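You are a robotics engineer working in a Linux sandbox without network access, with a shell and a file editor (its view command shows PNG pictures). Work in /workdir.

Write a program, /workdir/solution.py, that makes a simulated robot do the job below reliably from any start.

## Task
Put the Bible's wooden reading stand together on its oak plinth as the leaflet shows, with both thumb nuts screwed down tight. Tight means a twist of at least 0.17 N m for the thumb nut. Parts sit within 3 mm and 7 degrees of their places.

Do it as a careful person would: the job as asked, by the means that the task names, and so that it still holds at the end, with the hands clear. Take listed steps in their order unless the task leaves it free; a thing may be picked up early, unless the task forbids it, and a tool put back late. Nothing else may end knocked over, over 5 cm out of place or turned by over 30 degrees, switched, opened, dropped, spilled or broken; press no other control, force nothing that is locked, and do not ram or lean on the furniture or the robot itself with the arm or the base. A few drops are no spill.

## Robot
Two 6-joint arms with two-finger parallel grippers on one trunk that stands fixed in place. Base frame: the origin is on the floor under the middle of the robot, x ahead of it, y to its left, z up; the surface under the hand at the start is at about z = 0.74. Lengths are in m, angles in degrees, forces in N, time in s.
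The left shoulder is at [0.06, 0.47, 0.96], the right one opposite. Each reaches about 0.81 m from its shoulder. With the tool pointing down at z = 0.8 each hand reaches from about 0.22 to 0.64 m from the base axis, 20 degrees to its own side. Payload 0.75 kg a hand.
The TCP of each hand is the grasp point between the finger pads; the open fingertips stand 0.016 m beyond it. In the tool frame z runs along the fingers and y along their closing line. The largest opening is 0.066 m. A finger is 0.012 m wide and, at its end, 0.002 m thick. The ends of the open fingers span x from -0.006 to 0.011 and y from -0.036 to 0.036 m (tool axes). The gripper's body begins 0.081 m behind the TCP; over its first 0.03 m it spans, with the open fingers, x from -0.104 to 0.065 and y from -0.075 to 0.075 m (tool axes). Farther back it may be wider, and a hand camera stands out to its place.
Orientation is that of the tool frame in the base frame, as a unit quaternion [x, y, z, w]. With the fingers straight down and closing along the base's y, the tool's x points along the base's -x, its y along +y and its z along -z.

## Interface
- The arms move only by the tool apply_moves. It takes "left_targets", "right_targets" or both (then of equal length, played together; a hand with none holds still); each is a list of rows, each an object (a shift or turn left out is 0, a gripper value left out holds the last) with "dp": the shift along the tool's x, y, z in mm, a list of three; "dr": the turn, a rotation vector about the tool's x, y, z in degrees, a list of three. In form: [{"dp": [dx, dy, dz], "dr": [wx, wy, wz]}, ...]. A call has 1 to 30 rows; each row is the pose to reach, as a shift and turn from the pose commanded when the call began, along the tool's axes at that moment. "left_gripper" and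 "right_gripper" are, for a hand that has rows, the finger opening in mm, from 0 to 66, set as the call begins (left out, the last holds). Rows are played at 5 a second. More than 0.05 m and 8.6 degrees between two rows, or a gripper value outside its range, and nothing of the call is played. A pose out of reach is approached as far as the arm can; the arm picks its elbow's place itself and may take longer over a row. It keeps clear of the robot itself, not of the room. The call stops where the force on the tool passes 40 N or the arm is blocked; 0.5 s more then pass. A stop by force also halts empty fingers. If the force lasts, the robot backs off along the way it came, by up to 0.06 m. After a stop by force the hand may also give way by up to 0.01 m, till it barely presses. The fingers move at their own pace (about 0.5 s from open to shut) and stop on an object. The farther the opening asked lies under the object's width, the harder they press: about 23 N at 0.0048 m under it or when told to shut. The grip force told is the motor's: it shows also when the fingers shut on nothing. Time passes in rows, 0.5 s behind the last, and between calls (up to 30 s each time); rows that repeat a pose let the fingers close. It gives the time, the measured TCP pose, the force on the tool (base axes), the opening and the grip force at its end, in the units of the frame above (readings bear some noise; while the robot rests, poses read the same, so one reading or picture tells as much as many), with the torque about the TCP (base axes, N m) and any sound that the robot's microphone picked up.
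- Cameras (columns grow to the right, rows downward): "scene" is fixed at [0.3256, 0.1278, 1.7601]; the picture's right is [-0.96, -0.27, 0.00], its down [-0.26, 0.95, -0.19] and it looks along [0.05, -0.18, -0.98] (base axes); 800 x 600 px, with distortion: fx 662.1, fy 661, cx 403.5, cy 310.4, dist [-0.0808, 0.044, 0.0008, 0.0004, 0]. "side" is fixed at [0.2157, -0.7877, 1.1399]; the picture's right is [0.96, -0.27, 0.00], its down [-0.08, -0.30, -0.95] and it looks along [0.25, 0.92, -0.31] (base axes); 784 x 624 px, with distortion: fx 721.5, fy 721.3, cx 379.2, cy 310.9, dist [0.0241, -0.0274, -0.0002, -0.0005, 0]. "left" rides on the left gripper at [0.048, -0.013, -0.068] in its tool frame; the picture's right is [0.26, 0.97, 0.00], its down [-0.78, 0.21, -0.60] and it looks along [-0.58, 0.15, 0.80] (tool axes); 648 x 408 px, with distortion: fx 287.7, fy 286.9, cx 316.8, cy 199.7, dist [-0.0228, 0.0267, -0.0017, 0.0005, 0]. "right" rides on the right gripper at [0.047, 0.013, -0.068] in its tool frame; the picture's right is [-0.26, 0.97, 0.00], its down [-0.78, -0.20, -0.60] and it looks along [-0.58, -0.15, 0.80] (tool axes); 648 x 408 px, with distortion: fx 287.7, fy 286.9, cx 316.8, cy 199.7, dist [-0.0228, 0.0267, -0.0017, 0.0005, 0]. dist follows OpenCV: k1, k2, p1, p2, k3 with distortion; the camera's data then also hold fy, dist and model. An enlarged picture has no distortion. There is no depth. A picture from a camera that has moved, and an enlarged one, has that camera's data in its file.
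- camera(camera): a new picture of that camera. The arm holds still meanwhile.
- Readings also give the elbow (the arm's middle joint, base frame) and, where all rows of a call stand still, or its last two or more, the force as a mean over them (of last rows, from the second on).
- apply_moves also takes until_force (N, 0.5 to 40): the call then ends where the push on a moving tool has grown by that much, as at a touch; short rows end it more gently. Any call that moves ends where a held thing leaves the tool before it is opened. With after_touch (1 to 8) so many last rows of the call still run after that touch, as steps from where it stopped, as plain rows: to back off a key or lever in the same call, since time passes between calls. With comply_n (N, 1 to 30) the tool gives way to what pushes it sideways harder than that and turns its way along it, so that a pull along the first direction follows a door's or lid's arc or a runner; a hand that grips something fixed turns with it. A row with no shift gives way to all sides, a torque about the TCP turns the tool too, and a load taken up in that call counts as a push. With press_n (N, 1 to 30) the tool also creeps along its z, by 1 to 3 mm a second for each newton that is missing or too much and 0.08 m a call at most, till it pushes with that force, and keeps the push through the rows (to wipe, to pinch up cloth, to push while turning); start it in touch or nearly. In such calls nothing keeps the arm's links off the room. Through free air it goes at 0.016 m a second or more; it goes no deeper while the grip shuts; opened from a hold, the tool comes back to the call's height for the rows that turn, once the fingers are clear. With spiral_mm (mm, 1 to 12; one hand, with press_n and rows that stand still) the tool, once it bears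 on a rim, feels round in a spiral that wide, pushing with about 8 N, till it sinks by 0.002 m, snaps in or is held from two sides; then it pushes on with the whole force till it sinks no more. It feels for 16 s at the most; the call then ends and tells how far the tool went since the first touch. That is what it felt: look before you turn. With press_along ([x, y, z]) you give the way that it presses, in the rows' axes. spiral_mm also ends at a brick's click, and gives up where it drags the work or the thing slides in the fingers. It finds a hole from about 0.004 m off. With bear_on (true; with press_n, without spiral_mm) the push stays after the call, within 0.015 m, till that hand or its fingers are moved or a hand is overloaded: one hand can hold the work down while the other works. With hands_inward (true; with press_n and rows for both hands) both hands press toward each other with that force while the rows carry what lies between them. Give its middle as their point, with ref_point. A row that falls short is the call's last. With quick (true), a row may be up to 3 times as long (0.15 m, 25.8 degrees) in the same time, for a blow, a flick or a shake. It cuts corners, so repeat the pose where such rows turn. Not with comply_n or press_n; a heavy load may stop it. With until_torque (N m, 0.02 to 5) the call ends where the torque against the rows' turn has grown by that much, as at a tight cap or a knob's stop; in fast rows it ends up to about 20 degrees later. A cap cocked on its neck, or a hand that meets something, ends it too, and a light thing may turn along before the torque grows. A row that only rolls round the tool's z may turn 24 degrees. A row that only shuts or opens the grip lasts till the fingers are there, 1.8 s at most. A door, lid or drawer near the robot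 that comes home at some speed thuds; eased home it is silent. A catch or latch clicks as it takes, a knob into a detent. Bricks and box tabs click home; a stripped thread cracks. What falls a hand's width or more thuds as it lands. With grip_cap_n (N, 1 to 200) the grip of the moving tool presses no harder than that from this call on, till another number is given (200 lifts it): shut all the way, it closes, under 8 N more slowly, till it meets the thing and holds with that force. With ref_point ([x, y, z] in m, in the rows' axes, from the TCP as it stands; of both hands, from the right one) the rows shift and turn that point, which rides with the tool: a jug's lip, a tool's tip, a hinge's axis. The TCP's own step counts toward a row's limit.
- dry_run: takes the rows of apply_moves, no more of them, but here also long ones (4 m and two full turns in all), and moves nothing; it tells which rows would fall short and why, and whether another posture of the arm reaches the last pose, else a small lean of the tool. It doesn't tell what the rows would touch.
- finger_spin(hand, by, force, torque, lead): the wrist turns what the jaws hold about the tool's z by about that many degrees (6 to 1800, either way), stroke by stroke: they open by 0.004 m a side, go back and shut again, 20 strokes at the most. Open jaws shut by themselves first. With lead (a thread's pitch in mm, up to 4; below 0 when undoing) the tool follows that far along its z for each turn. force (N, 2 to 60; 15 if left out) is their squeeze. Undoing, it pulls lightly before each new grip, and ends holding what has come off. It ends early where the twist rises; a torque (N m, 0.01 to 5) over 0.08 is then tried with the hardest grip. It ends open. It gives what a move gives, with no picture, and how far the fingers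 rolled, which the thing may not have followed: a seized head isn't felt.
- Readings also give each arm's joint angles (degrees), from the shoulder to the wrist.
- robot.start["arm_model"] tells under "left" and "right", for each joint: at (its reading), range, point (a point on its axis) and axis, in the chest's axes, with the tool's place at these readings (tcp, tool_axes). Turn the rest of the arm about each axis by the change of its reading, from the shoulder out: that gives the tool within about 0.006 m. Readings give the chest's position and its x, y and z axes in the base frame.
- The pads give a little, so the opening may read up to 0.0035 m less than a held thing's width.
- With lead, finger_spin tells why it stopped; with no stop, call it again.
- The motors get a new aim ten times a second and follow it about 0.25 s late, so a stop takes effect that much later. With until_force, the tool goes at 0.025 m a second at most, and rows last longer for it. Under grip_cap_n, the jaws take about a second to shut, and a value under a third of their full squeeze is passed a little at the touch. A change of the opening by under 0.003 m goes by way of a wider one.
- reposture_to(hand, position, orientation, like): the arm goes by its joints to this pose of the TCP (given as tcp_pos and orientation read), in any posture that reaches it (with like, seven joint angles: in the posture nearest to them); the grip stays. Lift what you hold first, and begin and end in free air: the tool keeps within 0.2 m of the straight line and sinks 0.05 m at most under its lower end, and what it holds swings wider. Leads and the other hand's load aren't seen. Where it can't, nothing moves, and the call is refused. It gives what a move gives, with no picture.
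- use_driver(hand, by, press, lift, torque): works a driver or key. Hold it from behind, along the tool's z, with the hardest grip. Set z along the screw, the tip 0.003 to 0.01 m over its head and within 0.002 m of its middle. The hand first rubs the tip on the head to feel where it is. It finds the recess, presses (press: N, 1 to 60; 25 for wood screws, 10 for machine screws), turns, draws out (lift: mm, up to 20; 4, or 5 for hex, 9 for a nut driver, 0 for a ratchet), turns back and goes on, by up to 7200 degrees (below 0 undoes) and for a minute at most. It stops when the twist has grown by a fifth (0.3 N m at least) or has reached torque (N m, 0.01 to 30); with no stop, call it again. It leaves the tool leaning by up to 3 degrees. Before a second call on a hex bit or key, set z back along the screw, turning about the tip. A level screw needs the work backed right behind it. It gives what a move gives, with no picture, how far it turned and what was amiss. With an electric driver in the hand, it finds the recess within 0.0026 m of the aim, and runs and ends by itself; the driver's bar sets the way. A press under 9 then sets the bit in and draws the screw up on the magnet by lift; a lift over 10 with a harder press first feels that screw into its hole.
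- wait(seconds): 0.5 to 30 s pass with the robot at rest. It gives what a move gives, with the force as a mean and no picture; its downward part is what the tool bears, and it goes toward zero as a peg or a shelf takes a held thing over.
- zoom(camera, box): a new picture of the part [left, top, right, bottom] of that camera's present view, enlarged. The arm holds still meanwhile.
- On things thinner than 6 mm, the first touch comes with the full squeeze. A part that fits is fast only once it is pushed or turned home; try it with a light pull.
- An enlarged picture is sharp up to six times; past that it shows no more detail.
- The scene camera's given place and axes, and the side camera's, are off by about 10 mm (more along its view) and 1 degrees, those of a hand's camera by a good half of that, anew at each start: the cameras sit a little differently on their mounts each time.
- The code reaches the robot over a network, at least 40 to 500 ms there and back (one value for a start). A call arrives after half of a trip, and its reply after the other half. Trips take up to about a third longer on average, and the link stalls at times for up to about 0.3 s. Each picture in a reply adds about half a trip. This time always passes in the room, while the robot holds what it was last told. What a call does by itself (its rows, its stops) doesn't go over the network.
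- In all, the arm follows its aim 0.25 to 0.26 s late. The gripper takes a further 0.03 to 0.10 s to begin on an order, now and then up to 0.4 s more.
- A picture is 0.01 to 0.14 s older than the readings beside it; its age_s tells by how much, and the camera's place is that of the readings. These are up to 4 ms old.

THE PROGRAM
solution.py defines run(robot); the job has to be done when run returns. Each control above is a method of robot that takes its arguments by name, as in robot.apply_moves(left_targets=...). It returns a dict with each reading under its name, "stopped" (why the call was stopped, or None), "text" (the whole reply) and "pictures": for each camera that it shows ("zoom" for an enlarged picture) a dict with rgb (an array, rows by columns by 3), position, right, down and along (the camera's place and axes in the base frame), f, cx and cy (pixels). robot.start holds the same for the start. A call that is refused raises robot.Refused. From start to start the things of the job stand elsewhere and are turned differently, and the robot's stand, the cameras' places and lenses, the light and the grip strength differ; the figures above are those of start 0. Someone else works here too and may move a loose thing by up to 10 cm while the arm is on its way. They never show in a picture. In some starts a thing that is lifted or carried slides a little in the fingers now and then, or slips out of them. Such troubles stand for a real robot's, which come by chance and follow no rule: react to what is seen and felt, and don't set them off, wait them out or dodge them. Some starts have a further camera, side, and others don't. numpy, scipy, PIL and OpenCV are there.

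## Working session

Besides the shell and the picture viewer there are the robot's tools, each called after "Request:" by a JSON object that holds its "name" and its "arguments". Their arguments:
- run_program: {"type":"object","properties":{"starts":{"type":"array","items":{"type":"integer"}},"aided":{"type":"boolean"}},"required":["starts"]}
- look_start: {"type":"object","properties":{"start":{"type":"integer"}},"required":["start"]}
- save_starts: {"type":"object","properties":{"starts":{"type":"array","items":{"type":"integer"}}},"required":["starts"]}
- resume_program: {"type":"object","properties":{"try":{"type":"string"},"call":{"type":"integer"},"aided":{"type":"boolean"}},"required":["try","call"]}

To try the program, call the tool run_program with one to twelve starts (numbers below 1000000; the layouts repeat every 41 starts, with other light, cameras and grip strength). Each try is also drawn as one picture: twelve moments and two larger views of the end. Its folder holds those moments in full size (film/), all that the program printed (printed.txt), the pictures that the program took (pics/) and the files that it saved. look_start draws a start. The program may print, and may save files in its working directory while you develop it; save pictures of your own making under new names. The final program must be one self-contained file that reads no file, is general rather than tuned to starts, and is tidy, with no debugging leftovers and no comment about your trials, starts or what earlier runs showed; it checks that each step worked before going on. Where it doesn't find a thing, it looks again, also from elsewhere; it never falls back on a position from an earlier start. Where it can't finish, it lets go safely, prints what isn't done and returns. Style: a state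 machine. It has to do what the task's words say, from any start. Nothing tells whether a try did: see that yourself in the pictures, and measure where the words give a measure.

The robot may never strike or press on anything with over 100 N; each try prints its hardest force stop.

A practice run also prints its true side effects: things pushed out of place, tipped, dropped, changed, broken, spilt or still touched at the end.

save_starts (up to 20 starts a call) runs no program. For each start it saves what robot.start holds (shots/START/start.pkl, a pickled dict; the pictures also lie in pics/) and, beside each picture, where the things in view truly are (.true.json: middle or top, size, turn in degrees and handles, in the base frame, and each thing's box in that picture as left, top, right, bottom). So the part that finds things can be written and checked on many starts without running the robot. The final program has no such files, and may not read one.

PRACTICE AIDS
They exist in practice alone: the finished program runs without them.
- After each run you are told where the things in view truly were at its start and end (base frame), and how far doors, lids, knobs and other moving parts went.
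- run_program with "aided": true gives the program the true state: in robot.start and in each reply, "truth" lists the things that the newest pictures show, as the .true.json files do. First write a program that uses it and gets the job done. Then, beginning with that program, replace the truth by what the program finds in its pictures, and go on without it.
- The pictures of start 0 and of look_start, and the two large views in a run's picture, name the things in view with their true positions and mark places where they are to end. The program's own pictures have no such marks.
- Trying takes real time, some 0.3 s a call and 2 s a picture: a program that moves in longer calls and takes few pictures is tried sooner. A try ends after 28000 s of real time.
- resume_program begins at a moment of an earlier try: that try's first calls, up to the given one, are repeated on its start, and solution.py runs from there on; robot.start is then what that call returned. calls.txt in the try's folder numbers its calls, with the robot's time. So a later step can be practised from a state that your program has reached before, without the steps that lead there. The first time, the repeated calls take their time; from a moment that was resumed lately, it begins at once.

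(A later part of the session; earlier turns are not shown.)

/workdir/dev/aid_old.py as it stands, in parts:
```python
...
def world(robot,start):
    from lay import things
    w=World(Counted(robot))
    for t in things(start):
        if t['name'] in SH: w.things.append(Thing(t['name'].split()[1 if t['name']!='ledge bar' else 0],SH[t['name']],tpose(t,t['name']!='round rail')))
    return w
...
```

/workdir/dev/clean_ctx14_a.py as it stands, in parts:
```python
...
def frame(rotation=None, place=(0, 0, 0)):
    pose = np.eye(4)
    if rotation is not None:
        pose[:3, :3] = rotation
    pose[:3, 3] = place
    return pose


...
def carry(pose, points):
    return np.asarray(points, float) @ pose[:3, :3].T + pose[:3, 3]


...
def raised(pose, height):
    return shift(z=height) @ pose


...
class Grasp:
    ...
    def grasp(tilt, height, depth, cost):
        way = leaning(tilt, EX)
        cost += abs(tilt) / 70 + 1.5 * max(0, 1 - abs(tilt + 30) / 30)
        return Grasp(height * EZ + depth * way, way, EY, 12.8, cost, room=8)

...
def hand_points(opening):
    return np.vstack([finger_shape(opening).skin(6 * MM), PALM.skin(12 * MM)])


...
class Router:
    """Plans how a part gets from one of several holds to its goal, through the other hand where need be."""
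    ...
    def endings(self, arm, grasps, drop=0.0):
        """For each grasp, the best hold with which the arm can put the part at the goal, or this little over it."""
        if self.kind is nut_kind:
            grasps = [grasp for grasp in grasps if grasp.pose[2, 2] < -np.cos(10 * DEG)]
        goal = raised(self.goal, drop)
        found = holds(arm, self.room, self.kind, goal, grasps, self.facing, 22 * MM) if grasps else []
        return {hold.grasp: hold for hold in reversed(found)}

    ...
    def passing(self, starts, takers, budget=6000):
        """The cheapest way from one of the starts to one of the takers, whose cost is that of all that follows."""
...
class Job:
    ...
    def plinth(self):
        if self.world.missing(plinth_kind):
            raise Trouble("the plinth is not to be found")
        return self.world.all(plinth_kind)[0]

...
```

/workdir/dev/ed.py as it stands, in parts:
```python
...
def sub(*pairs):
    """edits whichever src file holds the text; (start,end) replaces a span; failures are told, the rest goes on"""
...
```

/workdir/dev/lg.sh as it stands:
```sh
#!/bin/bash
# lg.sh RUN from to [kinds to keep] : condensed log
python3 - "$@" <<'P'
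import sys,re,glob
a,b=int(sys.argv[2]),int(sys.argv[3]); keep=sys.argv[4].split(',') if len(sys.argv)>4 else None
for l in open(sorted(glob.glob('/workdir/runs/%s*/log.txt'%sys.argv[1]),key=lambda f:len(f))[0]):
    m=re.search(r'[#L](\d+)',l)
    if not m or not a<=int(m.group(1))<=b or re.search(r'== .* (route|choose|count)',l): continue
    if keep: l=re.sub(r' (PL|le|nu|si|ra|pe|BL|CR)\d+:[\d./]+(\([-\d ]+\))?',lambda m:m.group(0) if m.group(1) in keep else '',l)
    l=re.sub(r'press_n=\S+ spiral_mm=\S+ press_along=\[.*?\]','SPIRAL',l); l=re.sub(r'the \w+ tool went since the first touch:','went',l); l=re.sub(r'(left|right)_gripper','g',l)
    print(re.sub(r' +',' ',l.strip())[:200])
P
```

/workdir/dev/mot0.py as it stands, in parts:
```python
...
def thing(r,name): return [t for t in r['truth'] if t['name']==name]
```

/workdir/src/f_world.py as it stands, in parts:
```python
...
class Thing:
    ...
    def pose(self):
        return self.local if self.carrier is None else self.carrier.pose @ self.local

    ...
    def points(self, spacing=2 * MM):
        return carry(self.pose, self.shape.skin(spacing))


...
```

```bash
cd /workdir/dev; ./lg.sh 044_start80 668 700 pe | cut -c1-170; echo; ./lg.sh 044_start79 385 435 si | cut -c1-170
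```

```text
#668 1068s n11 l [ 413.8 78. 1012.5] F[ 11 -10 -2] o28.3 tz0.20
#669 1069s n2 r [418.7 -1.7 923. ] F[-3 -3 2] o11.4 tz0.10 g=0.0
#670 1073s n19 l [ 329.3 578.8 1035.5] F[6 2 0] o28.3 tz0.00
L671 r ok 2.2s pe39:0.69/0.9(-5 -6 2) HOLD p[ 8.6 -0. 23.7] r[ 0.08 -132.73 -0.19]
== #671 1073s/1051s insert pe
#672 1077s n15 r [ 357.8 -277.7 815.1] F[2 1 1] o11.4 tz0.20
L673 r ok 1.6s pe39:0.71/0.8(-6 -5 -1) pe37:0.96/0.7(-7 -5 -1) HOLD p[ 8.8 -0. 24.8] r[ -0.08 -132.09 0.17]
#674 1079s n3 r [ 351.8 -274.6 807. ] F[4 0 5] o11.4 tz0.05
L675 r NO 1.1s pe39:0.67/0.7(-6 -5 -1) pe27:0.97/0.7(-7 -5 -1) HOLD p[ 8.8 -0.1 24.9] r[ -0.15 -132.12 0.34]
#676 1081s n2 r [ 349.4 -272.4 802.5] F[ 3 -1 5] o11.4 tz0.02
#677 1082s n2 r [ 349.3 -272. 800.8] F[2 2 5] o11.4 tz0.05
#678 1083s n2 r [ 351.8 -273.8 799.9] F[0 0 2] o11.4 tz0.05
#679 1084s n2 r [ 349.6 -273.3 798.7] F[-7 -1 4] o11.4 tz-0.06
#680 1085s n2 r [ 351.4 -272.6 798.5] F[-5 -4 3] o11.4 tz0.16
#681 1086s n2 r [ 352.5 -273.6 799.1] F[-4 -1 -1] o11.4 tz-0.16
#682 1087s n4 r [ 352.4 -272.9 795.7] F[-6 -3 6] o11.4 tz0.10
#683 1089s n4 r [ 353.4 -273.1 795.1] F[-8 -7 16] o11.4 tz0.25
#684 1090s n2 r [ 353.1 -272.5 796.5] F[ 2 -2 -4] o11.4 tz0.19
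#685 1100s n2 r [ 351.9 -263.7 795.2] F[-2 0 11] o11.4 tz-0.22 SPIRAL went [-0.0039, 0.0077, -0.0008]
SINK #685 pe False [ 0.4 -0.4 14.2] [ 0.9 10.7 11.2]
#686 1102s n3 r [ 346.3 -264.3 797.2] F[ 6 1 -6] o11.4 tz-0.05
#687 1103s n3 r [ 347. -273.6 799.6] F[-1 1 -4] o11.4 tz-0.03
L688 r NO 1.7s pe53:0.71/0.8(-7 -5 -0) pe11:0.90/0.4(-7 -5 -1) HOLD p[ 8.5 -0. 22.3] r[ -0.39 -123.63 0.67]
!! #688 TROUBLE the page peg has slid in the fingers
== #688 1103s/1086s recover pe
#689 1105s n3 r [ 345.8 -274.3 817. ] F[ 8 2 -4] o11.4 tz-0.01
#690 1106s n2 r [ 344.4 -274.5 817.6] F[ 0 0 -3] o11.4 tz-0.16
== #691 1106s/1091s search pe
L693 S ok 2.6s pe12:0.79/0.8(-6 -5 0) pe38:0.88/0.7(-5 -6 -1)
L694 S ok 2.9s
L695 S ok 1.9s
== #695 1106s/1101s make_way pe
== #695 1106s/1106s hand_over pe l[-2 0 53 t58 c5.4] at p[400.3 1.1 888.8] r[ 0.69 0.21 -90.19]
#696 1118s n15 r [409.8 -5.9 928.6] F[-10 -7 2] o11.4 tz0.18
#697 1119s n2 r [413.7 -6.1 918.5] F[-9 -8 3] o11.4 tz0.28
L698 r ok 1.1s pe54:0.60/0.9(-5 -7 -0) HOLD p[ 8.5 -0.1 22.5] r[ -0.43 -123.46 0.74]
#699 1124s n19 l [405.6 78.8 986.8] F[-10 6 1] o28.3 tz-0.28 g=28.8
L700 l ok 1.6s pe20:0.76/0.9(-5 -8 -2) pe83:0.76/0.3(-6 -7 -1)

L386 r ok 2.5s si100:0.72/1.0(-1 3 1) HOLD p[-0.1 26.8 80.8] r[ 120.76 -120.95 13.04]
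#387 658s n2 r [ 369.4 -344. 844.2] F[2 1 4] o11.1 tz-0.07
#388 659s n2 r [ 368.9 -345.3 842.9] F[1 0 4] o11.1 tz-0.13
#389 660s n2 r [ 369.3 -345.2 841.5] F[2 0 5] o11.1 tz-0.09
#390 662s n4 r [ 368.9 -345.6 838.2] F[0 0 9] o11.1 tz-0.05
#391 663s n4 r [ 368.1 -344.5 836.6] F[-4 0 14] o11.1 tz-0.08
#392 664s n2 r [ 367.9 -344.3 836.7] F[-10 -3 4] o11.1 tz0.02
#393 668s n2 r [ 364.9 -342.9 830.3] F[0 1 3] o11.1 tz0.03 SPIRAL went [-0.0025, 0.0009, -0.006] | stopped in row 2 (right hand): it sank and bears again, or is held from
SINK #393 si True [ 0.3 0.1 15. ] [-5.3 2.7 3.3]
#395 671s n4 r [ 364.2 -343.6 846.5] F[ 1 0 -10] o11.1 tz0.08
#396 673s n5 r [ 369. -342.6 844.9] F[-8 -4 0] o11.1 tz0.05
L398 r ok 2.6s si104:0.71/1.0(-1 2 0) HOLD p[-0.1 25. 80.6] r[ 124.73 -125.04 6.17]
#399 676s n2 r [ 372.6 -343.1 843.7] F[-8 -2 1] o11.1 tz0.04
#400 677s n2 r [ 373. -343.4 843.4] F[ 3 2 -2] o11.1 tz-0.02
#401 678s n2 r [ 374. -343.3 843.2] F[ 7 2 -1] o11.1 tz-0.04
#402 679s n2 r [ 373.2 -343.9 841.9] F[5 1 1] o11.1 tz-0.08
#403 680s n2 r [ 372.4 -342.7 840.6] F[-4 -3 1] o11.1 tz0.04
#404 682s n2 r [ 371.3 -342.4 840.3] F[-5 -2 -3] o11.1 tz0.10
#405 683s n4 r [ 374.3 -342.5 839.9] F[-5 -2 6] o11.1 tz-0.01
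#406 685s n4 r [ 373.6 -341.7 838.2] F[-5 1 17] o11.1 tz0.03
#407 686s n2 r [ 372.8 -342.3 838. ] F[-9 -1 4] o11.1 tz0.08
#408 692s n2 r [ 367.8 -341.7 830.4] F[4 2 5] o11.1 tz-0.06 SPIRAL went [-0.0049, 0.0006, -0.0075] | stopped in row 2 (right hand): it sank and bears again, or is held fr
SINK #408 si True [-1.9 0.9 12.8] [-6.9 1.5 2.4]
#410 695s n4 r [ 365.9 -341.5 846.7] F[ 2 0 -9] o11.1 tz0.02
!! #410 TROUBLE the notched side has slid in the fingers
== #410 695s/678s recover si
#411 697s n3 r [ 365.4 -339.9 876.1] F[ 1 1 -8] o11.1 tz0.04
#412 698s n2 r [ 366. -341.3 876.9] F[ 1 1 -8] o11.1 tz-0.08
== #413 698s/681s search si
L415 S ok 1.7s si64:0.55/1.0(-1 3 2)
L416 S ok 4.3s si191:0.89/1.0(-1 3 0)
L417 S ok 3.5s
== #417 698s/693s make_way si
== #417 698s/693s insert si
#418 705s n3 r [ 376.1 -340.8 876.3] F[-10 -2 -1] o11.1 tz0.00
#419 707s n2 r [ 377.7 -341.3 857.9] F[1 1 4] o11.1 tz0.13
L421 r ok 2.7s si114:0.76/1.0(-0 2 1) HOLD p[-0.1 22.7 79.6] r[-125.49 125.79 2.29]
#422 710s n2 r [ 376.6 -342.1 848.1] F[1 0 5] o11.1 tz-0.01
L424 r ok 2.7s si103:0.79/1.0(-0 2 0) HOLD p[-0.1 22.6 79.5] r[-125.56 125.8 2.33]
#425 712s n2 r [ 374.8 -342.5 843.8] F[-5 -1 2] o11.1 tz-0.04
#426 714s n2 r [ 375.2 -342.5 842.7] F[-7 -3 2] o11.1 tz-0.03
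#427 715s n2 r [ 377.3 -342. 842.5] F[-1 0 1] o11.1 tz0.11
#428 716s n4 r [ 378.9 -341.4 840.2] F[0 0 4] o11.1 tz0.08
#429 718s n4 r [ 378.7 -340.9 839.1] F[-2 -1 12] o11.1 tz0.02
#430 719s n2 r [ 377.1 -341.6 839. ] F[-6 -1 -1] o11.1 tz-0.04
#431 725s n2 r [ 375.4 -340.1 831.7] F[4 1 2] o11.1 tz-0.04 SPIRAL went [-0.0009, 0.0011, -0.0064] | stopped in row 2 (right hand): it sank and bears again, or is held fr
SINK #431 si True [ 0.5 -0.2 14.9] [-2.2 2.1 3.9]
#433 727s n4 r [ 374.1 -340.1 846.3] F[ 2 0 -10] o11.1 tz-0.09
!! #433 TROUBLE the notched side has slid in the fingers
== #433 727s/718s recover si
#434 729s n3 r [ 373.4 -339.1 874.8] F[ 1 0 -9] o11.1 tz-0.07
#435 730s n2 r [ 373.6 -339. 875.2] F[ 1 1 -8] o11.1 tz-0.07
```

```bash
cd /workdir/dev; ./lg.sh 044_start79 370 600 si,PL | grep -v "^#" | cut -c1-170; sed -n '/^class World/,$p' ../src/f_world.py
```

```text
L378 r ok 1.7s si22:0.82/1.0(-0 3 0) si42:0.82/0.9(-1 3 2) HOLD p[-0.1 27. 81.3] r[ 121.28 -121.63 12.58]
== #378 637s/617s insert si
L383 r ok 3.0s PL494:0.86/1.0(-1 2 0) si105:0.72/1.0(-1 3 1) HOLD p[-0.1 26.8 80.8] r[ 120.73 -120.94 13.11]
L386 r ok 2.5s PL452:0.84/1.0(-1 2 0) si100:0.72/1.0(-1 3 1) HOLD p[-0.1 26.8 80.8] r[ 120.76 -120.95 13.04]
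SINK #393 si True [ 0.3 0.1 15. ] [-5.3 2.7 3.3]
L398 r ok 2.6s PL471:0.85/1.0(-0 2 0) si104:0.71/1.0(-1 2 0) HOLD p[-0.1 25. 80.6] r[ 124.73 -125.04 6.17]
SINK #408 si True [-1.9 0.9 12.8] [-6.9 1.5 2.4]
!! #410 TROUBLE the notched side has slid in the fingers
== #410 695s/678s recover si
== #413 698s/681s search si
L415 S ok 1.7s PL354:0.81/1.0(-1 2 0) si64:0.55/1.0(-1 3 2)
L416 S ok 4.3s si191:0.89/1.0(-1 3 0)
L417 S ok 3.5s
== #417 698s/693s make_way si
== #417 698s/693s insert si
L421 r ok 2.7s PL502:0.86/1.0(-1 2 0) si114:0.76/1.0(-0 2 1) HOLD p[-0.1 22.7 79.6] r[-125.49 125.79 2.29]
L424 r ok 2.7s PL479:0.85/1.0(-1 2 0) si103:0.79/1.0(-0 2 0) HOLD p[-0.1 22.6 79.5] r[-125.56 125.8 2.33]
SINK #431 si True [ 0.5 -0.2 14.9] [-2.2 2.1 3.9]
!! #433 TROUBLE the notched side has slid in the fingers
== #433 727s/718s recover si
== #436 730s/720s search si
L438 S ok 1.5s PL354:0.82/1.0(-1 2 0) si58:0.48/1.0(-1 3 1)
L439 S ok 2.2s si191:0.88/1.0(-1 3 0)
L440 S ok 2.3s
== #440 730s/728s make_way si
== #440 730s/728s insert si
L444 r ok 2.3s PL506:0.85/1.0(-1 2 0) si123:0.75/1.0(-1 2 0) HOLD p[-0.3 20.5 79.6] r[-120.97 120.92 11.19]
L447 r ok 2.7s PL469:0.86/1.0(-1 2 0) si109:0.77/1.0(-1 2 0) HOLD p[-0.3 20.5 79.6] r[-120.84 120.86 11.17]
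SINK #455 si True [-0.6 -0. 14.2] [-2.2 0.5 -1.4]
L461 r ok 3.7s PL494:0.87/1.0(-1 2 0) si274:0.70/1.0(-1 2 1)
== #461 761s/756s check si
== #461 761s/756s approach si l[0 -10 66 t59 c2.5]
L467 l ok 3.8s PL22:0.95/1.0(-1 1 0) si266:0.79/1.0(-1 3 0)
== #467 778s/766s pick si
L469 l ok 1.1s si93:0.64/0.9(-1 3 0)
L476 l ok 1.5s si25:0.86/0.9(-0 3 1) HOLD p[ 0.3 -15.5 72.8] r[-90.92 91.35 52.41]
== #476 791s/775s hand_over si r[0 22 74 t11 c1.5] at p[400.1 36.3 811.9] r[ 0.1 -37.03 176. ]
L479 l ok 1.6s PL127:0.88/1.0(-1 1 0) si24:0.78/0.9(-1 0 0) HOLD p[ 0.5 -16.5 73. ] r[-91.61 91.18 52.21]
L483 r ok 3.9s PL297:0.87/1.0(-0 2 0) si65:0.83/0.9(-1 3 0)
L485 r ok 2.1s PL82:0.94/1.0(-1 2 0) si77:0.79/0.9(-1 2 1)
L495 r ok 1.4s si40:0.82/0.9(-2 2 2) HOLD p[-0.1 29. 81.4] r[ 121.53 -121.82 12.29]
== #495 828s/807s insert si
L500 r ok 6.6s PL293:0.84/1.0(-1 2 0) si86:0.72/1.0(-1 3 -0) HOLD p[-0.2 28.7 81.3] r[ 120.88 -120.96 12.89]
L503 r ok 3.4s PL281:0.85/1.0(-1 2 0) si82:0.72/1.0(-1 3 0) HOLD p[-0.2 28.8 81.1] r[ 120.84 -120.95 12.85]
SINK #512 si True [ 0.3 0.1 13.4] [-5.9 2.4 4.1]
L517 r ok 2.8s PL292:0.83/1.0(-0 2 0) si75:0.75/1.0(-1 2 -1) si6:0.78/1.0(-1 1 1) HOLD p[-0.2 27.5 81.3] r[ 124.38 -123.72 7.29]
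SINK #525 si True [ 0.5 -0.5 14.6] [-8.6 1.7 1.4]
!! #527 TROUBLE the notched side has slid in the fingers
== #527 891s/872s recover si
== #530 894s/875s search si
L532 S ok 2.0s PL224:0.82/1.0(-1 2 0) si48:0.70/1.0(-1 3 -1)
L533 S ok 2.4s
L534 S ok 5.5s
== #534 894s/888s make_way si
== #534 894s/889s insert si
L538 r ok 6.1s PL310:0.82/1.0(-1 2 0) si67:0.69/1.0(-1 2 1) si54:0.81/1.0(-1 3 1) HOLD p[-0.1 25.9 80.5] r[-127.23 126.9 0.43]
L541 r ok 7.4s PL301:0.83/1.0(-1 2 0) si65:0.71/1.0(-1 3 1) si40:0.85/1.0(-1 3 1) HOLD p[-0.1 25.9 80.3] r[-127.16 126.96 0.35]
SINK #552 si True [-0.3 -0.1 14.3] [-1.2 1.9 0.3]
L558 r ok 3.7s PL317:0.83/1.0(-0 1 0) si158:0.67/1.0(-1 2 0) si59:0.85/1.0(-1 2 1)
== #558 931s/928s check si
== #558 931s/931s approach ra l[0 0 -1 t0 c0.0]
L563 l ok 4.5s
== #563 948s/942s pick ra
L565 l ok 1.4s
L572 l ok 1.1s HOLD p[ 3.6 -0.1 4.5] r[ 0.24 179.27 0. ]
== #572 961s/950s hand_over ra r[-30 0 -1 t0 c1.9] at p[411.4 1.1 927.6] r[-67.5 1.08 0.21]
L575 l ok 1.5s PL124:0.82/1.0(-1 2 0) si26:0.59/1.0(-0 3 0) si68:0.70/1.0(-0 2 1) HOLD p[ 2.5 -0.6 6. ] r[ 1.66 176.88 0.05]
L578 r ok 6.3s PL244:0.80/1.0(-0 2 0) si76:0.65/1.0(-1 2 0) si58:0.73/1.0(-1 2 1)
L580 r ok 1.4s
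L590 r ok 1.8s HOLD p[-27.2 -0. 6.9] r[ 0.04 177.86 -0. ]
== #590 998s/980s insert ra
L595 r ok 5.6s PL334:0.81/1.0(-0 2 0) si149:0.64/1.0(-1 2 0) si150:0.73/1.0(-1 2 1) HOLD p[-26.1 0. 7.1] r[ 0.3 179.36 -0.01]
L598 r ok 4.8s PL331:0.79/1.0(-0 2 0) si145:0.64/1.0(-1 2 0) si136:0.71/1.0(-1 2 1) HOLD p[-25.6 0. 7.3] r[ 0.22 179.38 -0.01]
class World:
    """The arms and the things, kept in step with what the cameras show."""

    def __init__(self, robot):
        self.robot = robot
        self.arms = self.left, self.right = Arm(robot, "left"), Arm(robot, "right")
        self.things, self.decoys, self.clutter = [], [], Clutter()
        self.ground = np.ones(MAP_SIZE, bool)  # where missing things may be
        self.scene, self.scene_error, self.scene_known = None, np.eye(4), False

    def other(self, arm):
        return self.left if arm is self.right else self.right

    def all(self, kind):
        return [thing for thing in self.things if thing.kind is kind]

    def missing(self, kind):
        return max(0, NEEDED[kind] - len(self.all(kind)))

    def add(self, kind, pose):
        self.things.append(Thing(kind, pose))
        return self.things[-1]

    def forget(self, thing):
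        self.things = [each for each in self.things if thing not in (each, each.carrier)]

    def load(self, arm):
        return next((thing for thing in self.things if thing.carrier is arm), None)

    def riders(self, holder):
        return [thing for thing in self.things if thing.carrier is holder]

    def scene_view(self):
        picture = self.robot.camera(camera="scene")["pictures"]["scene"]
        self.scene = View(picture, self.scene_error @ camera_pose(picture))
        self.scene.mat = self.scene.mat_tone()
        return self.scene

    def close_view(self, point, half):
        """An enlarged picture of the scene camera round a point, if that is in its field."""
        size, middle = self.scene.size, self.scene.project(point)
        if not self.scene.inside(middle):
            return None
        halves = size / size.min() * half * self.scene.focal[0] / length(point - self.scene.pose[:3, 3])
        halves = np.clip(halves, size / 12, size / 2)
        middle = np.clip(middle, halves, size - halves)
        box = [int(value) for value in (*(middle - halves), *(middle + halves))]
        picture = self.robot.zoom(camera="scene", box=box)["pictures"]["zoom"]
        return View(picture, self.scene_error @ camera_pose(picture), mat=self.scene.mat)

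    def hand_view(self, arm):
        picture = arm.picture()
        return View(picture, arm.pose @ arm.mount, mat=arm.mat)

    def relief(self, things):
        """The height of these things over the table, cell by cell."""
        heights = np.zeros(MAP_SIZE, np.float32)
        for points in (thing.points() for thing in things):
            np.maximum.at(heights, cells(points), points[:, 2] - TABLE)
        return heights

    def hiding(self, arm=None, slacks=None):
        """The parts of both arms that may hide things from a hand's camera or from the scene camera."""
        bodies = []
        for each in self.arms:
            chain = slacks[each] if slacks else ()
            bodies += each.bodies(chain, 1.2 * MM)[:1] if each is arm else each.bodies(chain)
        return bodies

    def calibrate(self, arm):
        """Finds the hand camera's place on its mount from the outlines of the fingers."""
        pictures = []
        for opening in (0.02, WIDE):
            arm.grip(opening)
            read = arm.read
            pictures.append((arm.picture(), finger_shape(arm.opening)))
            arm.told_mount = between(arm.told_mount, inverse(read) @ camera_pose(pictures[-1][0]), 0.35)
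        arm.mat = View(pictures[-1][0]).mat_tone()
        mount = nominal_mount(arm.side)
        for start in [ORIGIN] + [sign * 1.5 * axis for axis in np.eye(3) for sign in (1, -1)]:
            slack = Slack(mount[:3, 3], np.array([4.5, 3.5, 6.5]), 0.5)
            slack.value[:3] = start
            sights = [(View(picture, mount, [slack]), [Body(shape, np.eye(4))]) for picture, shape in pictures]
            fit(sights, 60)
            support = min(bodies[0].support for _, bodies in sights)
            if support > arm.mount_support:
                arm.mount, arm.mount_support = sights[0][0].pose, support
            if support > WELL_SHOWN:
                return

    def calibrate_scene(self, anchors):
        """Finds the scene camera's height and lean from things that are known to lie on the table."""
        views = [self.close_view(thing.pose[:3, 3], 0.16) for thing in anchors]
        eye = self.scene.pose[:3, 3]
        for farther in (0, 18, -18, 36):
            error = Slack(eye, np.array([8, 8, 14]), np.array([0.8, 0.8, 0.1]))
            error.value[:3] = farther * MM * unit(eye - anchors[0].pose[:3, 3]) / error.scale.diagonal()[:3]
            slacks = {thing: [Slack(thing.pose[:3, 3], np.array([20, 20, 0]), np.array([0, 0, 2]))]
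                      for thing in self.things if thing.carrier is None}
            bodies = {thing: Body(thing.shape, thing.pose, slacks[thing.carrier or thing]) for thing in self.things}
            for view in views:
                view.slacks = [error]
            fit([(view, list(bodies.values()) + self.hiding()) for view in views], 16)
            self.scene_known = all(bodies[thing].support > 0.6 for thing in anchors)
            if self.scene_known:
                self.scene_error = error.motion() @ self.scene_error
                self.scene.guess = error.motion() @ self.scene.guess
                for thing in slacks:
                    thing.put(bodies[thing].pose)
                return

    def look(self, arm, target=None, above=False, radius=24):
        """Corrects the hand and all that its camera shows; tells whether the target was borne out.

        With above, the scene camera's picture of the target is taken in too; with no arm, that camera alone.
        """
        views = [self.hand_view(arm)] if arm else []
        if (above and self.scene_known) or not arm:
            views += filter(None, [self.close_view(target.pose[:3, 3], 0.17)])
        views = views or [self.scene_view()]
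        load = arm and self.load(arm)
        needed = {thing: 1 for thing in (target, load) if thing}
        slacks, bodies = self.match(arm, views, radius, needed)
        if load and load.gainsaid:
            self.find_in_hand(arm, views[0])
        if any(thing.gainsaid for thing in needed):
            needed = {thing: 3 if thing.gainsaid and thing is not load else 1 for thing in needed}
            slacks, bodies = self.match(arm, views, radius * max(needed.values()) ** 0.7, needed)
        shown = [thing for thing in bodies if thing.shown]
        if arm and sum(thing.seen for thing in shown if thing.carrier is not arm) > 25:
            for each in self.arms:
                if each is arm or self.load(each) in shown:
                    each.learn(slacks[each][0])
        for thing in shown:
            guess = bodies[thing].guess
            thing.local = rigid(thing.local @ inverse(guess) @ slacks[thing][0].motion() @ guess)
        self.view = views[0]
        return target is None or target.shown

    def find_in_hand(self, arm, view):
        """Finds where a held part is between the fingers, even if it has slid or turned a good way."""
        load, view = self.load(arm), copy.copy(view)
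        view.slacks = []
        others = [Body(thing.shape, thing.pose, measured=False) for thing in self.things if thing is not load]
        others += self.hiding(arm)

        def rated(pose, bonus=0.0):
            body = Body(load.shape, pose, [load.slack(1.3)])
            fit([(view, [body] + others)], 24)
            return bonus + body.seen * body.support / (body.seen + 4), body.pose

        marks = [rated(load.pose, 0.12)]
        if marks[0][0] < 0.72:
            material = load.shape.material
            credit = np.select([view.covered([body for body in others if body.shape.material in (material, BLACK)]),
                                view.shows(material), view.materials < WHITE], [0, 1, -1], 0)
            pads, steps = carry(arm.pose, PADS), np.linspace(-24, 24, 9) * MM
            poses = [shift(*arm.pose[:3, :3] @ (x, 0, z)) @ spin(arm.pose[:3, 1], degrees * DEG, pads) @ load.pose
                     for x in steps for z in steps for degrees in range(-30, 31, 10)]
            poses += [load.pose @ shift(x) for x in np.arange(-0.1, 0.1, 0.008)]
            poses = [pose for pose in poses if load.shape.distance(carry(inverse(pose), [pads])) < 4 * MM
                     and load.shape.distance(carry(inverse(pose), [view.pose[:3, 3]])) > 12 * MM]
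            poses.sort(key=lambda pose: -credit[view.covered([Body(load.shape, pose)])].sum())
            marks += map(rated, poses[:5])
        mark, pose = max(marks, key=lambda each: each[0])
        if mark > 0.42:
            load.put(rigid(pose))

    def match(self, arm, views, radius, widened):
        """Fits all things that are near to the views, and once more without those that do not fit."""
        eye = views[0].pose[:3, 3]
        near = [thing for thing in self.things if any(
            view.inside(view.project(thing.points(10 * MM)), -10).any() for view in views)]
        doubted = [thing for thing in near if thing not in widened
                   and np.linalg.norm(thing.points(10 * MM) - eye, axis=1).min() > 0.16 + 1.3 * (eye[2] - TABLE)]
        for thing in self.things:
            thing.support = thing.seen = thing.colour = 0.0
        for _ in range(2):
            slacks = {None: [], **{each: [each.slack()] for each in self.arms}}
            for thing in sorted(self.things, key=lambda thing: isinstance(thing.carrier, Thing)):
                slacks[thing] = [thing.slack(widened.get(thing, 1))] + slacks[thing.carrier]
            bodies = {thing: Body(thing.shape, thing.pose, slacks[thing], thing not in doubted) for thing in near}
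            views[0].slacks = slacks[arm]
            sights = [(view, list(bodies.values()) + self.hiding(arm if view is views[0] else None, slacks))
                      for view in views]
            fit(sights, int(radius))
            measured = [thing for thing in near if thing not in doubted]
            for thing in measured:
                body = bodies[thing]
                thing.support, thing.seen = body.support, body.seen
                thing.colour = max(view.colour_match(body, [other for other in shown if other is not body])
                                   for view, shown in sights)
            wrong = [thing for thing in measured if thing.seen > 12 and not thing.shown and thing not in widened]
            if not wrong:
                break
            doubted += wrong
        return slacks, bodies
```

```bash
cd /workdir/dev; cat ed.py; cat > /tmp/e.py <<'E'
from ed import sub
sub('''        ends = sorted((hold for arm in self.world.arms for hold in self.endings(arm, self.kind.grasps).values()),
                      key=lambda hold: hold.cost)
''','''        ends = [self.endings(arm, self.kind.grasps, 1.5 * MM * self.held) for arm in self.world.arms]
        ends = [hold for each in ends for hold in each.values()]
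''')
sub('''        return self.passing(starts, [plan.hold._replace(cost=plan.cost) for plan in onward if plan])
''','''        return self.passing(starts, [plan.hold._replace(cost=plan.cost) for plan in onward if plan])

    def righting(self, starts):
        """A way for a thumb nut that is upside down into a hand that can then set it down upright."""
        return self.passing(starts, [Hold(0.0, arm, nut_kind.grasps[0], np.eye(4)) for arm in self.world.arms])
''')
sub('''    for rest in [nut_kind.rests[0]] * (thing.kind is nut_kind) + [nearest]:
        plan, spot = free_spot(world, thing, rest, starts, keep_free)
        if plan:
            return plan, spot
    if not thing.held:
        return None, None
    fingers = carry(thing.carrier.pose, hand_points(thing.carrier.grasp.opening))
    lowest = min(thing.points()[:, 2].min(), fingers[:, 2].min() - FINE)
    return free_spot(world, thing, frame(thing.pose[:3, :3], EZ * (thing.pose[2, 3] - lowest)), starts, keep_free)


def free_spot(world, thing, rest, starts, keep_free):
    """A plan and a place, handy for the right arm, at which a part can rest in this way."""
''','''    options = [(nut_kind.rests[0], 2 * MM)] * (thing.kind is nut_kind) + [(nearest, 2 * MM)]
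    if thing.held:
        hand = carry(thing.carrier.pose, hand_points(thing.carrier.grasp.opening))
        lowest = thing.points()[:, 2].min()
        options += [(nearest, 7 * MM), (frame(thing.pose[:3, :3], EZ * (thing.pose[2, 3] - lowest)),
                                        max(0, lowest - hand[:, 2].min()) + NEAR + MM)]
    found = (free_spot(world, thing, rest, drop, starts, keep_free) for rest, drop in options)
    return next((each for each in found if each[0]), (None, None))


def free_spot(world, thing, rest, drop, starts, keep_free):
    """A plan and a place, handy for the right arm, at which a part can rest in this way, let go that far over it."""
''')
sub("raised(pose, 2 * MM), list(dict","raised(pose, drop), list(dict")
sub('''            plan = Router(world, part, self.plinth.pose @ self.goal).plan(starts, 0 if upright else 2)
''','''            router = Router(world, part, self.plinth.pose @ self.goal)
            plan = router.plan(starts, 0 if upright else 2)
            if not plan and part.kind is nut_kind and not upright:
                plan = router.righting(starts)
''')
E
./py /tmp/e.py; cat t14.py | head -40; sed -n '/^class Thing/,/^class Clutter/p' ../src/f_world.py; grep -n "def footing" -A12 ../src/*.py
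```

```text
import glob
def sub(*pairs):
    """edits whichever src file holds the text; (start,end) replaces a span; failures are told, the rest goes on"""
    if len(pairs)%2: pairs=pairs[1:]
    for a,b in zip(pairs[::2],pairs[1::2]):
        key=a[0] if isinstance(a,tuple) else a
        F={f:open(f).read() for f in glob.glob('/workdir/src/[a-z]_*.py')}
        n=sum(s.count(key) for s in F.values())
        if n!=1: print('EDIT FAILED',n,repr(key[:90])); continue
        f,s=next((f,s) for f,s in F.items() if key in s)
        if isinstance(a,tuple):
            i=s.index(key); j=s.find(a[1],i+1) if a[1] else len(s)
            if j<0: print('EDIT FAILED no end',repr(a[1])); continue
            s=s[:i]+b+s[j:]
        else: s=s.replace(a,b)
        open(f,'w').write(s)
from t13 import *
def draw(w,extra=None,S=1):
    r=Room(w); im=np.zeros((*MAP_SIZE,3),np.uint8); im[w.clutter.floor]=(60,90,60)
    h=w.clutter.heights; im[h>0]=np.stack([0*h,0*h,80+700*h],-1)[h>0].clip(0,255)
    if extra is not None: im[extra]=im[extra]*.6+(90,0,0)
    h=w.relief(w.things); im[h>0]=np.stack([120+900*h]*3,-1)[h>0].clip(0,255)
    for a in w.arms:
        c=((a.shoulder[:2]-MAP_CORNER)/CELL).astype(int); cv2.circle(im,(int(c[1]),int(c[0])),285,(0,200,200))
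    return np.ascontiguousarray(im[20:340,100:700][::-1,::-1])
if __name__=='__main__':
  ims=[]
  for s in map(int,sys.argv[1:]):
    job=make(s); w=job.world; im=draw(w); cv2.putText(im,str(s),(5,25),0,.8,(0,255,255),2); ims.append(im)
    for t in w.things:
        if t.kind in HOLDERS: continue
        room=Room(w,without=[t]); H=[h for a in w.arms for h in holds(a,room,t.kind,t.pose)]
        if not H: print(s,t.kind.name,desc(t.pose),'NONE')
  cv2.imwrite('/tmp/m.png',grid(ims,3))
class Thing:
    """A thing on the table, or carried by a hand or by another thing."""

    def __init__(self, kind, pose):
        self.kind, self.shape = kind, kind.shape
        self.carrier, self.local, self.freedom = None, pose, ON_TABLE
        self.support, self.seen, self.colour = 0.0, 0.0, 0.0
        self.proof, self.sized_up = 0.0, False

    @property
    def pose(self):
        return self.local if self.carrier is None else self.carrier.pose @ self.local

    @property
    def held(self):
        return isinstance(self.carrier, Arm)

    @property
    def shown(self):
        """Whether the last look bore it out."""
        return self.seen > 6 and self.support > 0.45 and self.colour > 0.3

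    @property
    def gainsaid(self):
        """Whether the last look had its place in sight and did not bear it out."""
        return self.seen > 6 and not self.shown

    def put(self, pose):
        self.local = pose if self.carrier is None else inverse(self.carrier.pose) @ pose

    def attach(self, carrier, freedom):
        """From now on it moves with the carrier, and is that unsure (mm, degrees) along the carrier's axes."""
        pose = self.pose
        self.carrier, self.freedom = carrier, freedom
        self.put(pose)

    def slack(self, widen=1):
        millimetres, degrees = np.array(self.freedom) * widen
        if self.carrier is None:
            return Slack(self.pose[:3, 3], millimetres, degrees)
        pivot = carry(self.carrier.pose, PADS) if self.held else self.pose[:3, 3]
        return Slack(pivot, millimetres, degrees, self.carrier.pose[:3, :3])

    def points(self, spacing=2 * MM):
        return carry(self.pose, self.shape.skin(spacing))


class World:
    """The arms and the things, kept in step with what the cameras show."""

    def __init__(self, robot):
        self.robot = robot
        self.arms = self.left, self.right = Arm(robot, "left"), Arm(robot, "right")
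        self.things, self.decoys, self.clutter = [], [], Clutter()
        self.ground = np.ones(MAP_SIZE, bool)  # where missing things may be
        self.scene, self.scene_error, self.scene_known = None, np.eye(4), False

    def other(self, arm):
        return self.left if arm is self.right else self.right

    def all(self, kind):
        return [thing for thing in self.things if thing.kind is kind]

    def missing(self, kind):
        return max(0, NEEDED[kind] - len(self.all(kind)))

    def add(self, kind, pose):
        self.things.append(Thing(kind, pose))
        return self.things[-1]

    def forget(self, thing):
        self.things = [each for each in self.things if thing not in (each, each.carrier)]

    def load(self, arm):
        return next((thing for thing in self.things if thing.carrier is arm), None)

    def riders(self, holder):
        return [thing for thing in self.things if thing.carrier is holder]

    def scene_view(self):
        picture = self.robot.camera(camera="scene")["pictures"]["scene"]
        self.scene = View(picture, self.scene_error @ camera_pose(picture))
        self.scene.mat = self.scene.mat_tone()
        return self.scene

    def close_view(self, point, half):
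        """An enlarged picture of the scene camera round a point, if that is in its field."""
        size, middle = self.scene.size, self.scene.project(point)
        if not self.scene.inside(middle):
            return None
        halves = size / size.min() * half * self.scene.focal[0] / length(point - self.scene.pose[:3, 3])
        halves = np.clip(halves, size / 12, size / 2)
        middle = np.clip(middle, halves, size - halves)
        box = [int(value) for value in (*(middle - halves), *(middle + halves))]
        picture = self.robot.zoom(camera="scene", box=box)["pictures"]["zoom"]
        return View(picture, self.scene_error @ camera_pose(picture), mat=self.scene.mat)

    def hand_view(self, arm):
        picture = arm.picture()
        return View(picture, arm.pose @ arm.mount, mat=arm.mat)

    def relief(self, things):
        """The height of these things over the table, cell by cell."""
        heights = np.zeros(MAP_SIZE, np.float32)
        for points in (thing.points() for thing in things):
            np.maximum.at(heights, cells(points), points[:, 2] - TABLE)
        return heights

    def hiding(self, arm=None, slacks=None):
        """The parts of both arms that may hide things from a hand's camera or from the scene camera."""
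        bodies = []
        for each in self.arms:
            chain = slacks[each] if slacks else ()
            bodies += each.bodies(chain, 1.2 * MM)[:1] if each is arm else each.bodies(chain)
        return bodies

    def calibrate(self, arm):
        """Finds the hand camera's place on its mount from the outlines of the fingers."""
        pictures = []
        for opening in (0.02, WIDE):
            arm.grip(opening)
            read = arm.read
            pictures.append((arm.picture(), finger_shape(arm.opening)))
            arm.told_mount = between(arm.told_mount, inverse(read) @ camera_pose(pictures[-1][0]), 0.35)
        arm.mat = View(pictures[-1][0]).mat_tone()
        mount = nominal_mount(arm.side)
        for start in [ORIGIN] + [sign * 1.5 * axis for axis in np.eye(3) for sign in (1, -1)]:
            slack = Slack(mount[:3, 3], np.array([4.5, 3.5, 6.5]), 0.5)
            slack.value[:3] = start
            sights = [(View(picture, mount, [slack]), [Body(shape, np.eye(4))]) for picture, shape in pictures]
            fit(sights, 60)
            support = min(bodies[0].support for _, bodies in sights)
            if support > arm.mount_support:
                arm.mount, arm.mount_support = sights[0][0].pose, support
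            if support > WELL_SHOWN:
                return

    def calibrate_scene(self, anchors):
        """Finds the scene camera's height and lean from things that are known to lie on the table."""
        views = [self.close_view(thing.pose[:3, 3], 0.16) for thing in anchors]
        eye = self.scene.pose[:3, 3]
        for farther in (0, 18, -18, 36):
            error = Slack(eye, np.array([8, 8, 14]), np.array([0.8, 0.8, 0.1]))
            error.value[:3] = farther * MM * unit(eye - anchors[0].pose[:3, 3]) / error.scale.diagonal()[:3]
            slacks = {thing: [Slack(thing.pose[:3, 3], np.array([20, 20, 0]), np.array([0, 0, 2]))]
                      for thing in self.things if thing.carrier is None}
            bodies = {thing: Body(thing.shape, thing.pose, slacks[thing.carrier or thing]) for thing in self.things}
            for view in views:
                view.slacks = [error]
            fit([(view, list(bodies.values()) + self.hiding()) for view in views], 16)
            self.scene_known = all(bodies[thing].support > 0.6 for thing in anchors)
            if self.scene_known:
                self.scene_error = error.motion() @ self.scene_error
                self.scene.guess = error.motion() @ self.scene.guess
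                for thing in slacks:
                    thing.put(bodies[thing].pose)
                return

    def look(self, arm, target=None, above=False, radius=24):
        """Corrects the hand and all that its camera shows; tells whether the target was borne out.

        With above, the scene camera's picture of the target is taken in too; with no arm, that camera alone.
        """
        views = [self.hand_view(arm)] if arm else []
        if (above and self.scene_known) or not arm:
            views += filter(None, [self.close_view(target.pose[:3, 3], 0.17)])
        views = views or [self.scene_view()]
        load = arm and self.load(arm)
        needed = {thing: 1 for thing in (target, load) if thing}
        slacks, bodies = self.match(arm, views, radius, needed)
        if load and load.gainsaid:
            self.find_in_hand(arm, views[0])
        if any(thing.gainsaid for thing in needed):
            needed = {thing: 3 if thing.gainsaid and thing is not load else 1 for thing in needed}
            slacks, bodies = self.match(arm, views, radius * max(needed.values()) ** 0.7, needed)
        shown = [thing for thing in bodies if thing.shown]
        if arm and sum(thing.seen for thing in shown if thing.carrier is not arm) > 25:
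            for each in self.arms:
                if each is arm or self.load(each) in shown:
                    each.learn(slacks[each][0])
        for thing in shown:
            guess = bodies[thing].guess
            thing.local = rigid(thing.local @ inverse(guess) @ slacks[thing][0].motion() @ guess)
        self.view = views[0]
        return target is None or target.shown

    def find_in_hand(self, arm, view):
        """Finds where a held part is between the fingers, even if it has slid or turned a good way."""
        load, view = self.load(arm), copy.copy(view)
        view.slacks = []
        others = [Body(thing.shape, thing.pose, measured=False) for thing in self.things if thing is not load]
        others += self.hiding(arm)

        def rated(pose, bonus=0.0):
            body = Body(load.shape, pose, [load.slack(1.3)])
            fit([(view, [body] + others)], 24)
            return bonus + body.seen * body.support / (body.seen + 4), body.pose

        marks = [rated(load.pose, 0.12)]
        if marks[0][0] < 0.72:
            material = load.shape.material
            credit = np.select([view.covered([body for body in others if body.shape.material in (material, BLACK)]),
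                                view.shows(material), view.materials < WHITE], [0, 1, -1], 0)
            pads, steps = carry(arm.pose, PADS), np.linspace(-24, 24, 9) * MM
            poses = [shift(*arm.pose[:3, :3] @ (x, 0, z)) @ spin(arm.pose[:3, 1], degrees * DEG, pads) @ load.pose
                     for x in steps for z in steps for degrees in range(-30, 31, 10)]
            poses += [load.pose @ shift(x) for x in np.arange(-0.1, 0.1, 0.008)]
            poses = [pose for pose in poses if load.shape.distance(carry(inverse(pose), [pads])) < 4 * MM
                     and load.shape.distance(carry(inverse(pose), [view.pose[:3, 3]])) > 12 * MM]
            poses.sort(key=lambda pose: -credit[view.covered([Body(load.shape, pose)])].sum())
            marks += map(rated, poses[:5])
        mark, pose = max(marks, key=lambda each: each[0])
        if mark > 0.42:
            load.put(rigid(pose))

    def match(self, arm, views, radius, widened):
        """Fits all things that are near to the views, and once more without those that do not fit."""
        eye = views[0].pose[:3, 3]
        near = [thing for thing in self.things if any(
            view.inside(view.project(thing.points(10 * MM)), -10).any() for view in views)]
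        doubted = [thing for thing in near if thing not in widened
                   and np.linalg.norm(thing.points(10 * MM) - eye, axis=1).min() > 0.16 + 1.3 * (eye[2] - TABLE)]
        for thing in self.things:
            thing.support = thing.seen = thing.colour = 0.0
        for _ in range(2):
            slacks = {None: [], **{each: [each.slack()] for each in self.arms}}
            for thing in sorted(self.things, key=lambda thing: isinstance(thing.carrier, Thing)):
                slacks[thing] = [thing.slack(widened.get(thing, 1))] + slacks[thing.carrier]
            bodies = {thing: Body(thing.shape, thing.pose, slacks[thing], thing not in doubted) for thing in near}
            views[0].slacks = slacks[arm]
            sights = [(view, list(bodies.values()) + self.hiding(arm if view is views[0] else None, slacks))
                      for view in views]
            fit(sights, int(radius))
            measured = [thing for thing in near if thing not in doubted]
            for thing in measured:
                body = bodies[thing]
                thing.support, thing.seen = body.support, body.seen
                thing.colour = max(view.colour_match(body, [other for other in shown if other is not body])
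                                   for view, shown in sights)
            wrong = [thing for thing in measured if thing.seen > 12 and not thing.shown and thing not in widened]
            if not wrong:
                break
            doubted += wrong
        return slacks, bodies
../src/g_find.py:67:def footing(kind, pose):
../src/g_find.py-68-    """How unsure (mm, degrees) the pose of a part is that lies like this."""
../src/g_find.py-69-    yaw = max(1.5, 6 * MM / np.ptp(kind.shape.skin(), axis=0).max() / DEG)
../src/g_find.py-70-    level = any(rest[2, :3] @ pose[2, :3] > np.cos(1.5 * DEG) for rest in kind.rests)
../src/g_find.py-71-    return ((3, 3, 0), (0, 0, yaw)) if level else ((3, 3, 1.5), (2, 2, yaw))
../src/g_find.py-72-
../src/g_find.py-73-
../src/g_find.py-74-class Finder:
../src/g_find.py-75-    """Looks for things in a view, and adds those that its edges and colours bear out to the world."""
../src/g_find.py-76-
../src/g_find.py-77-    def __init__(self, world, view, arm=None):
../src/g_find.py-78-        self.world, self.view, self.arm = world, view, arm
../src/g_find.py-79-
```

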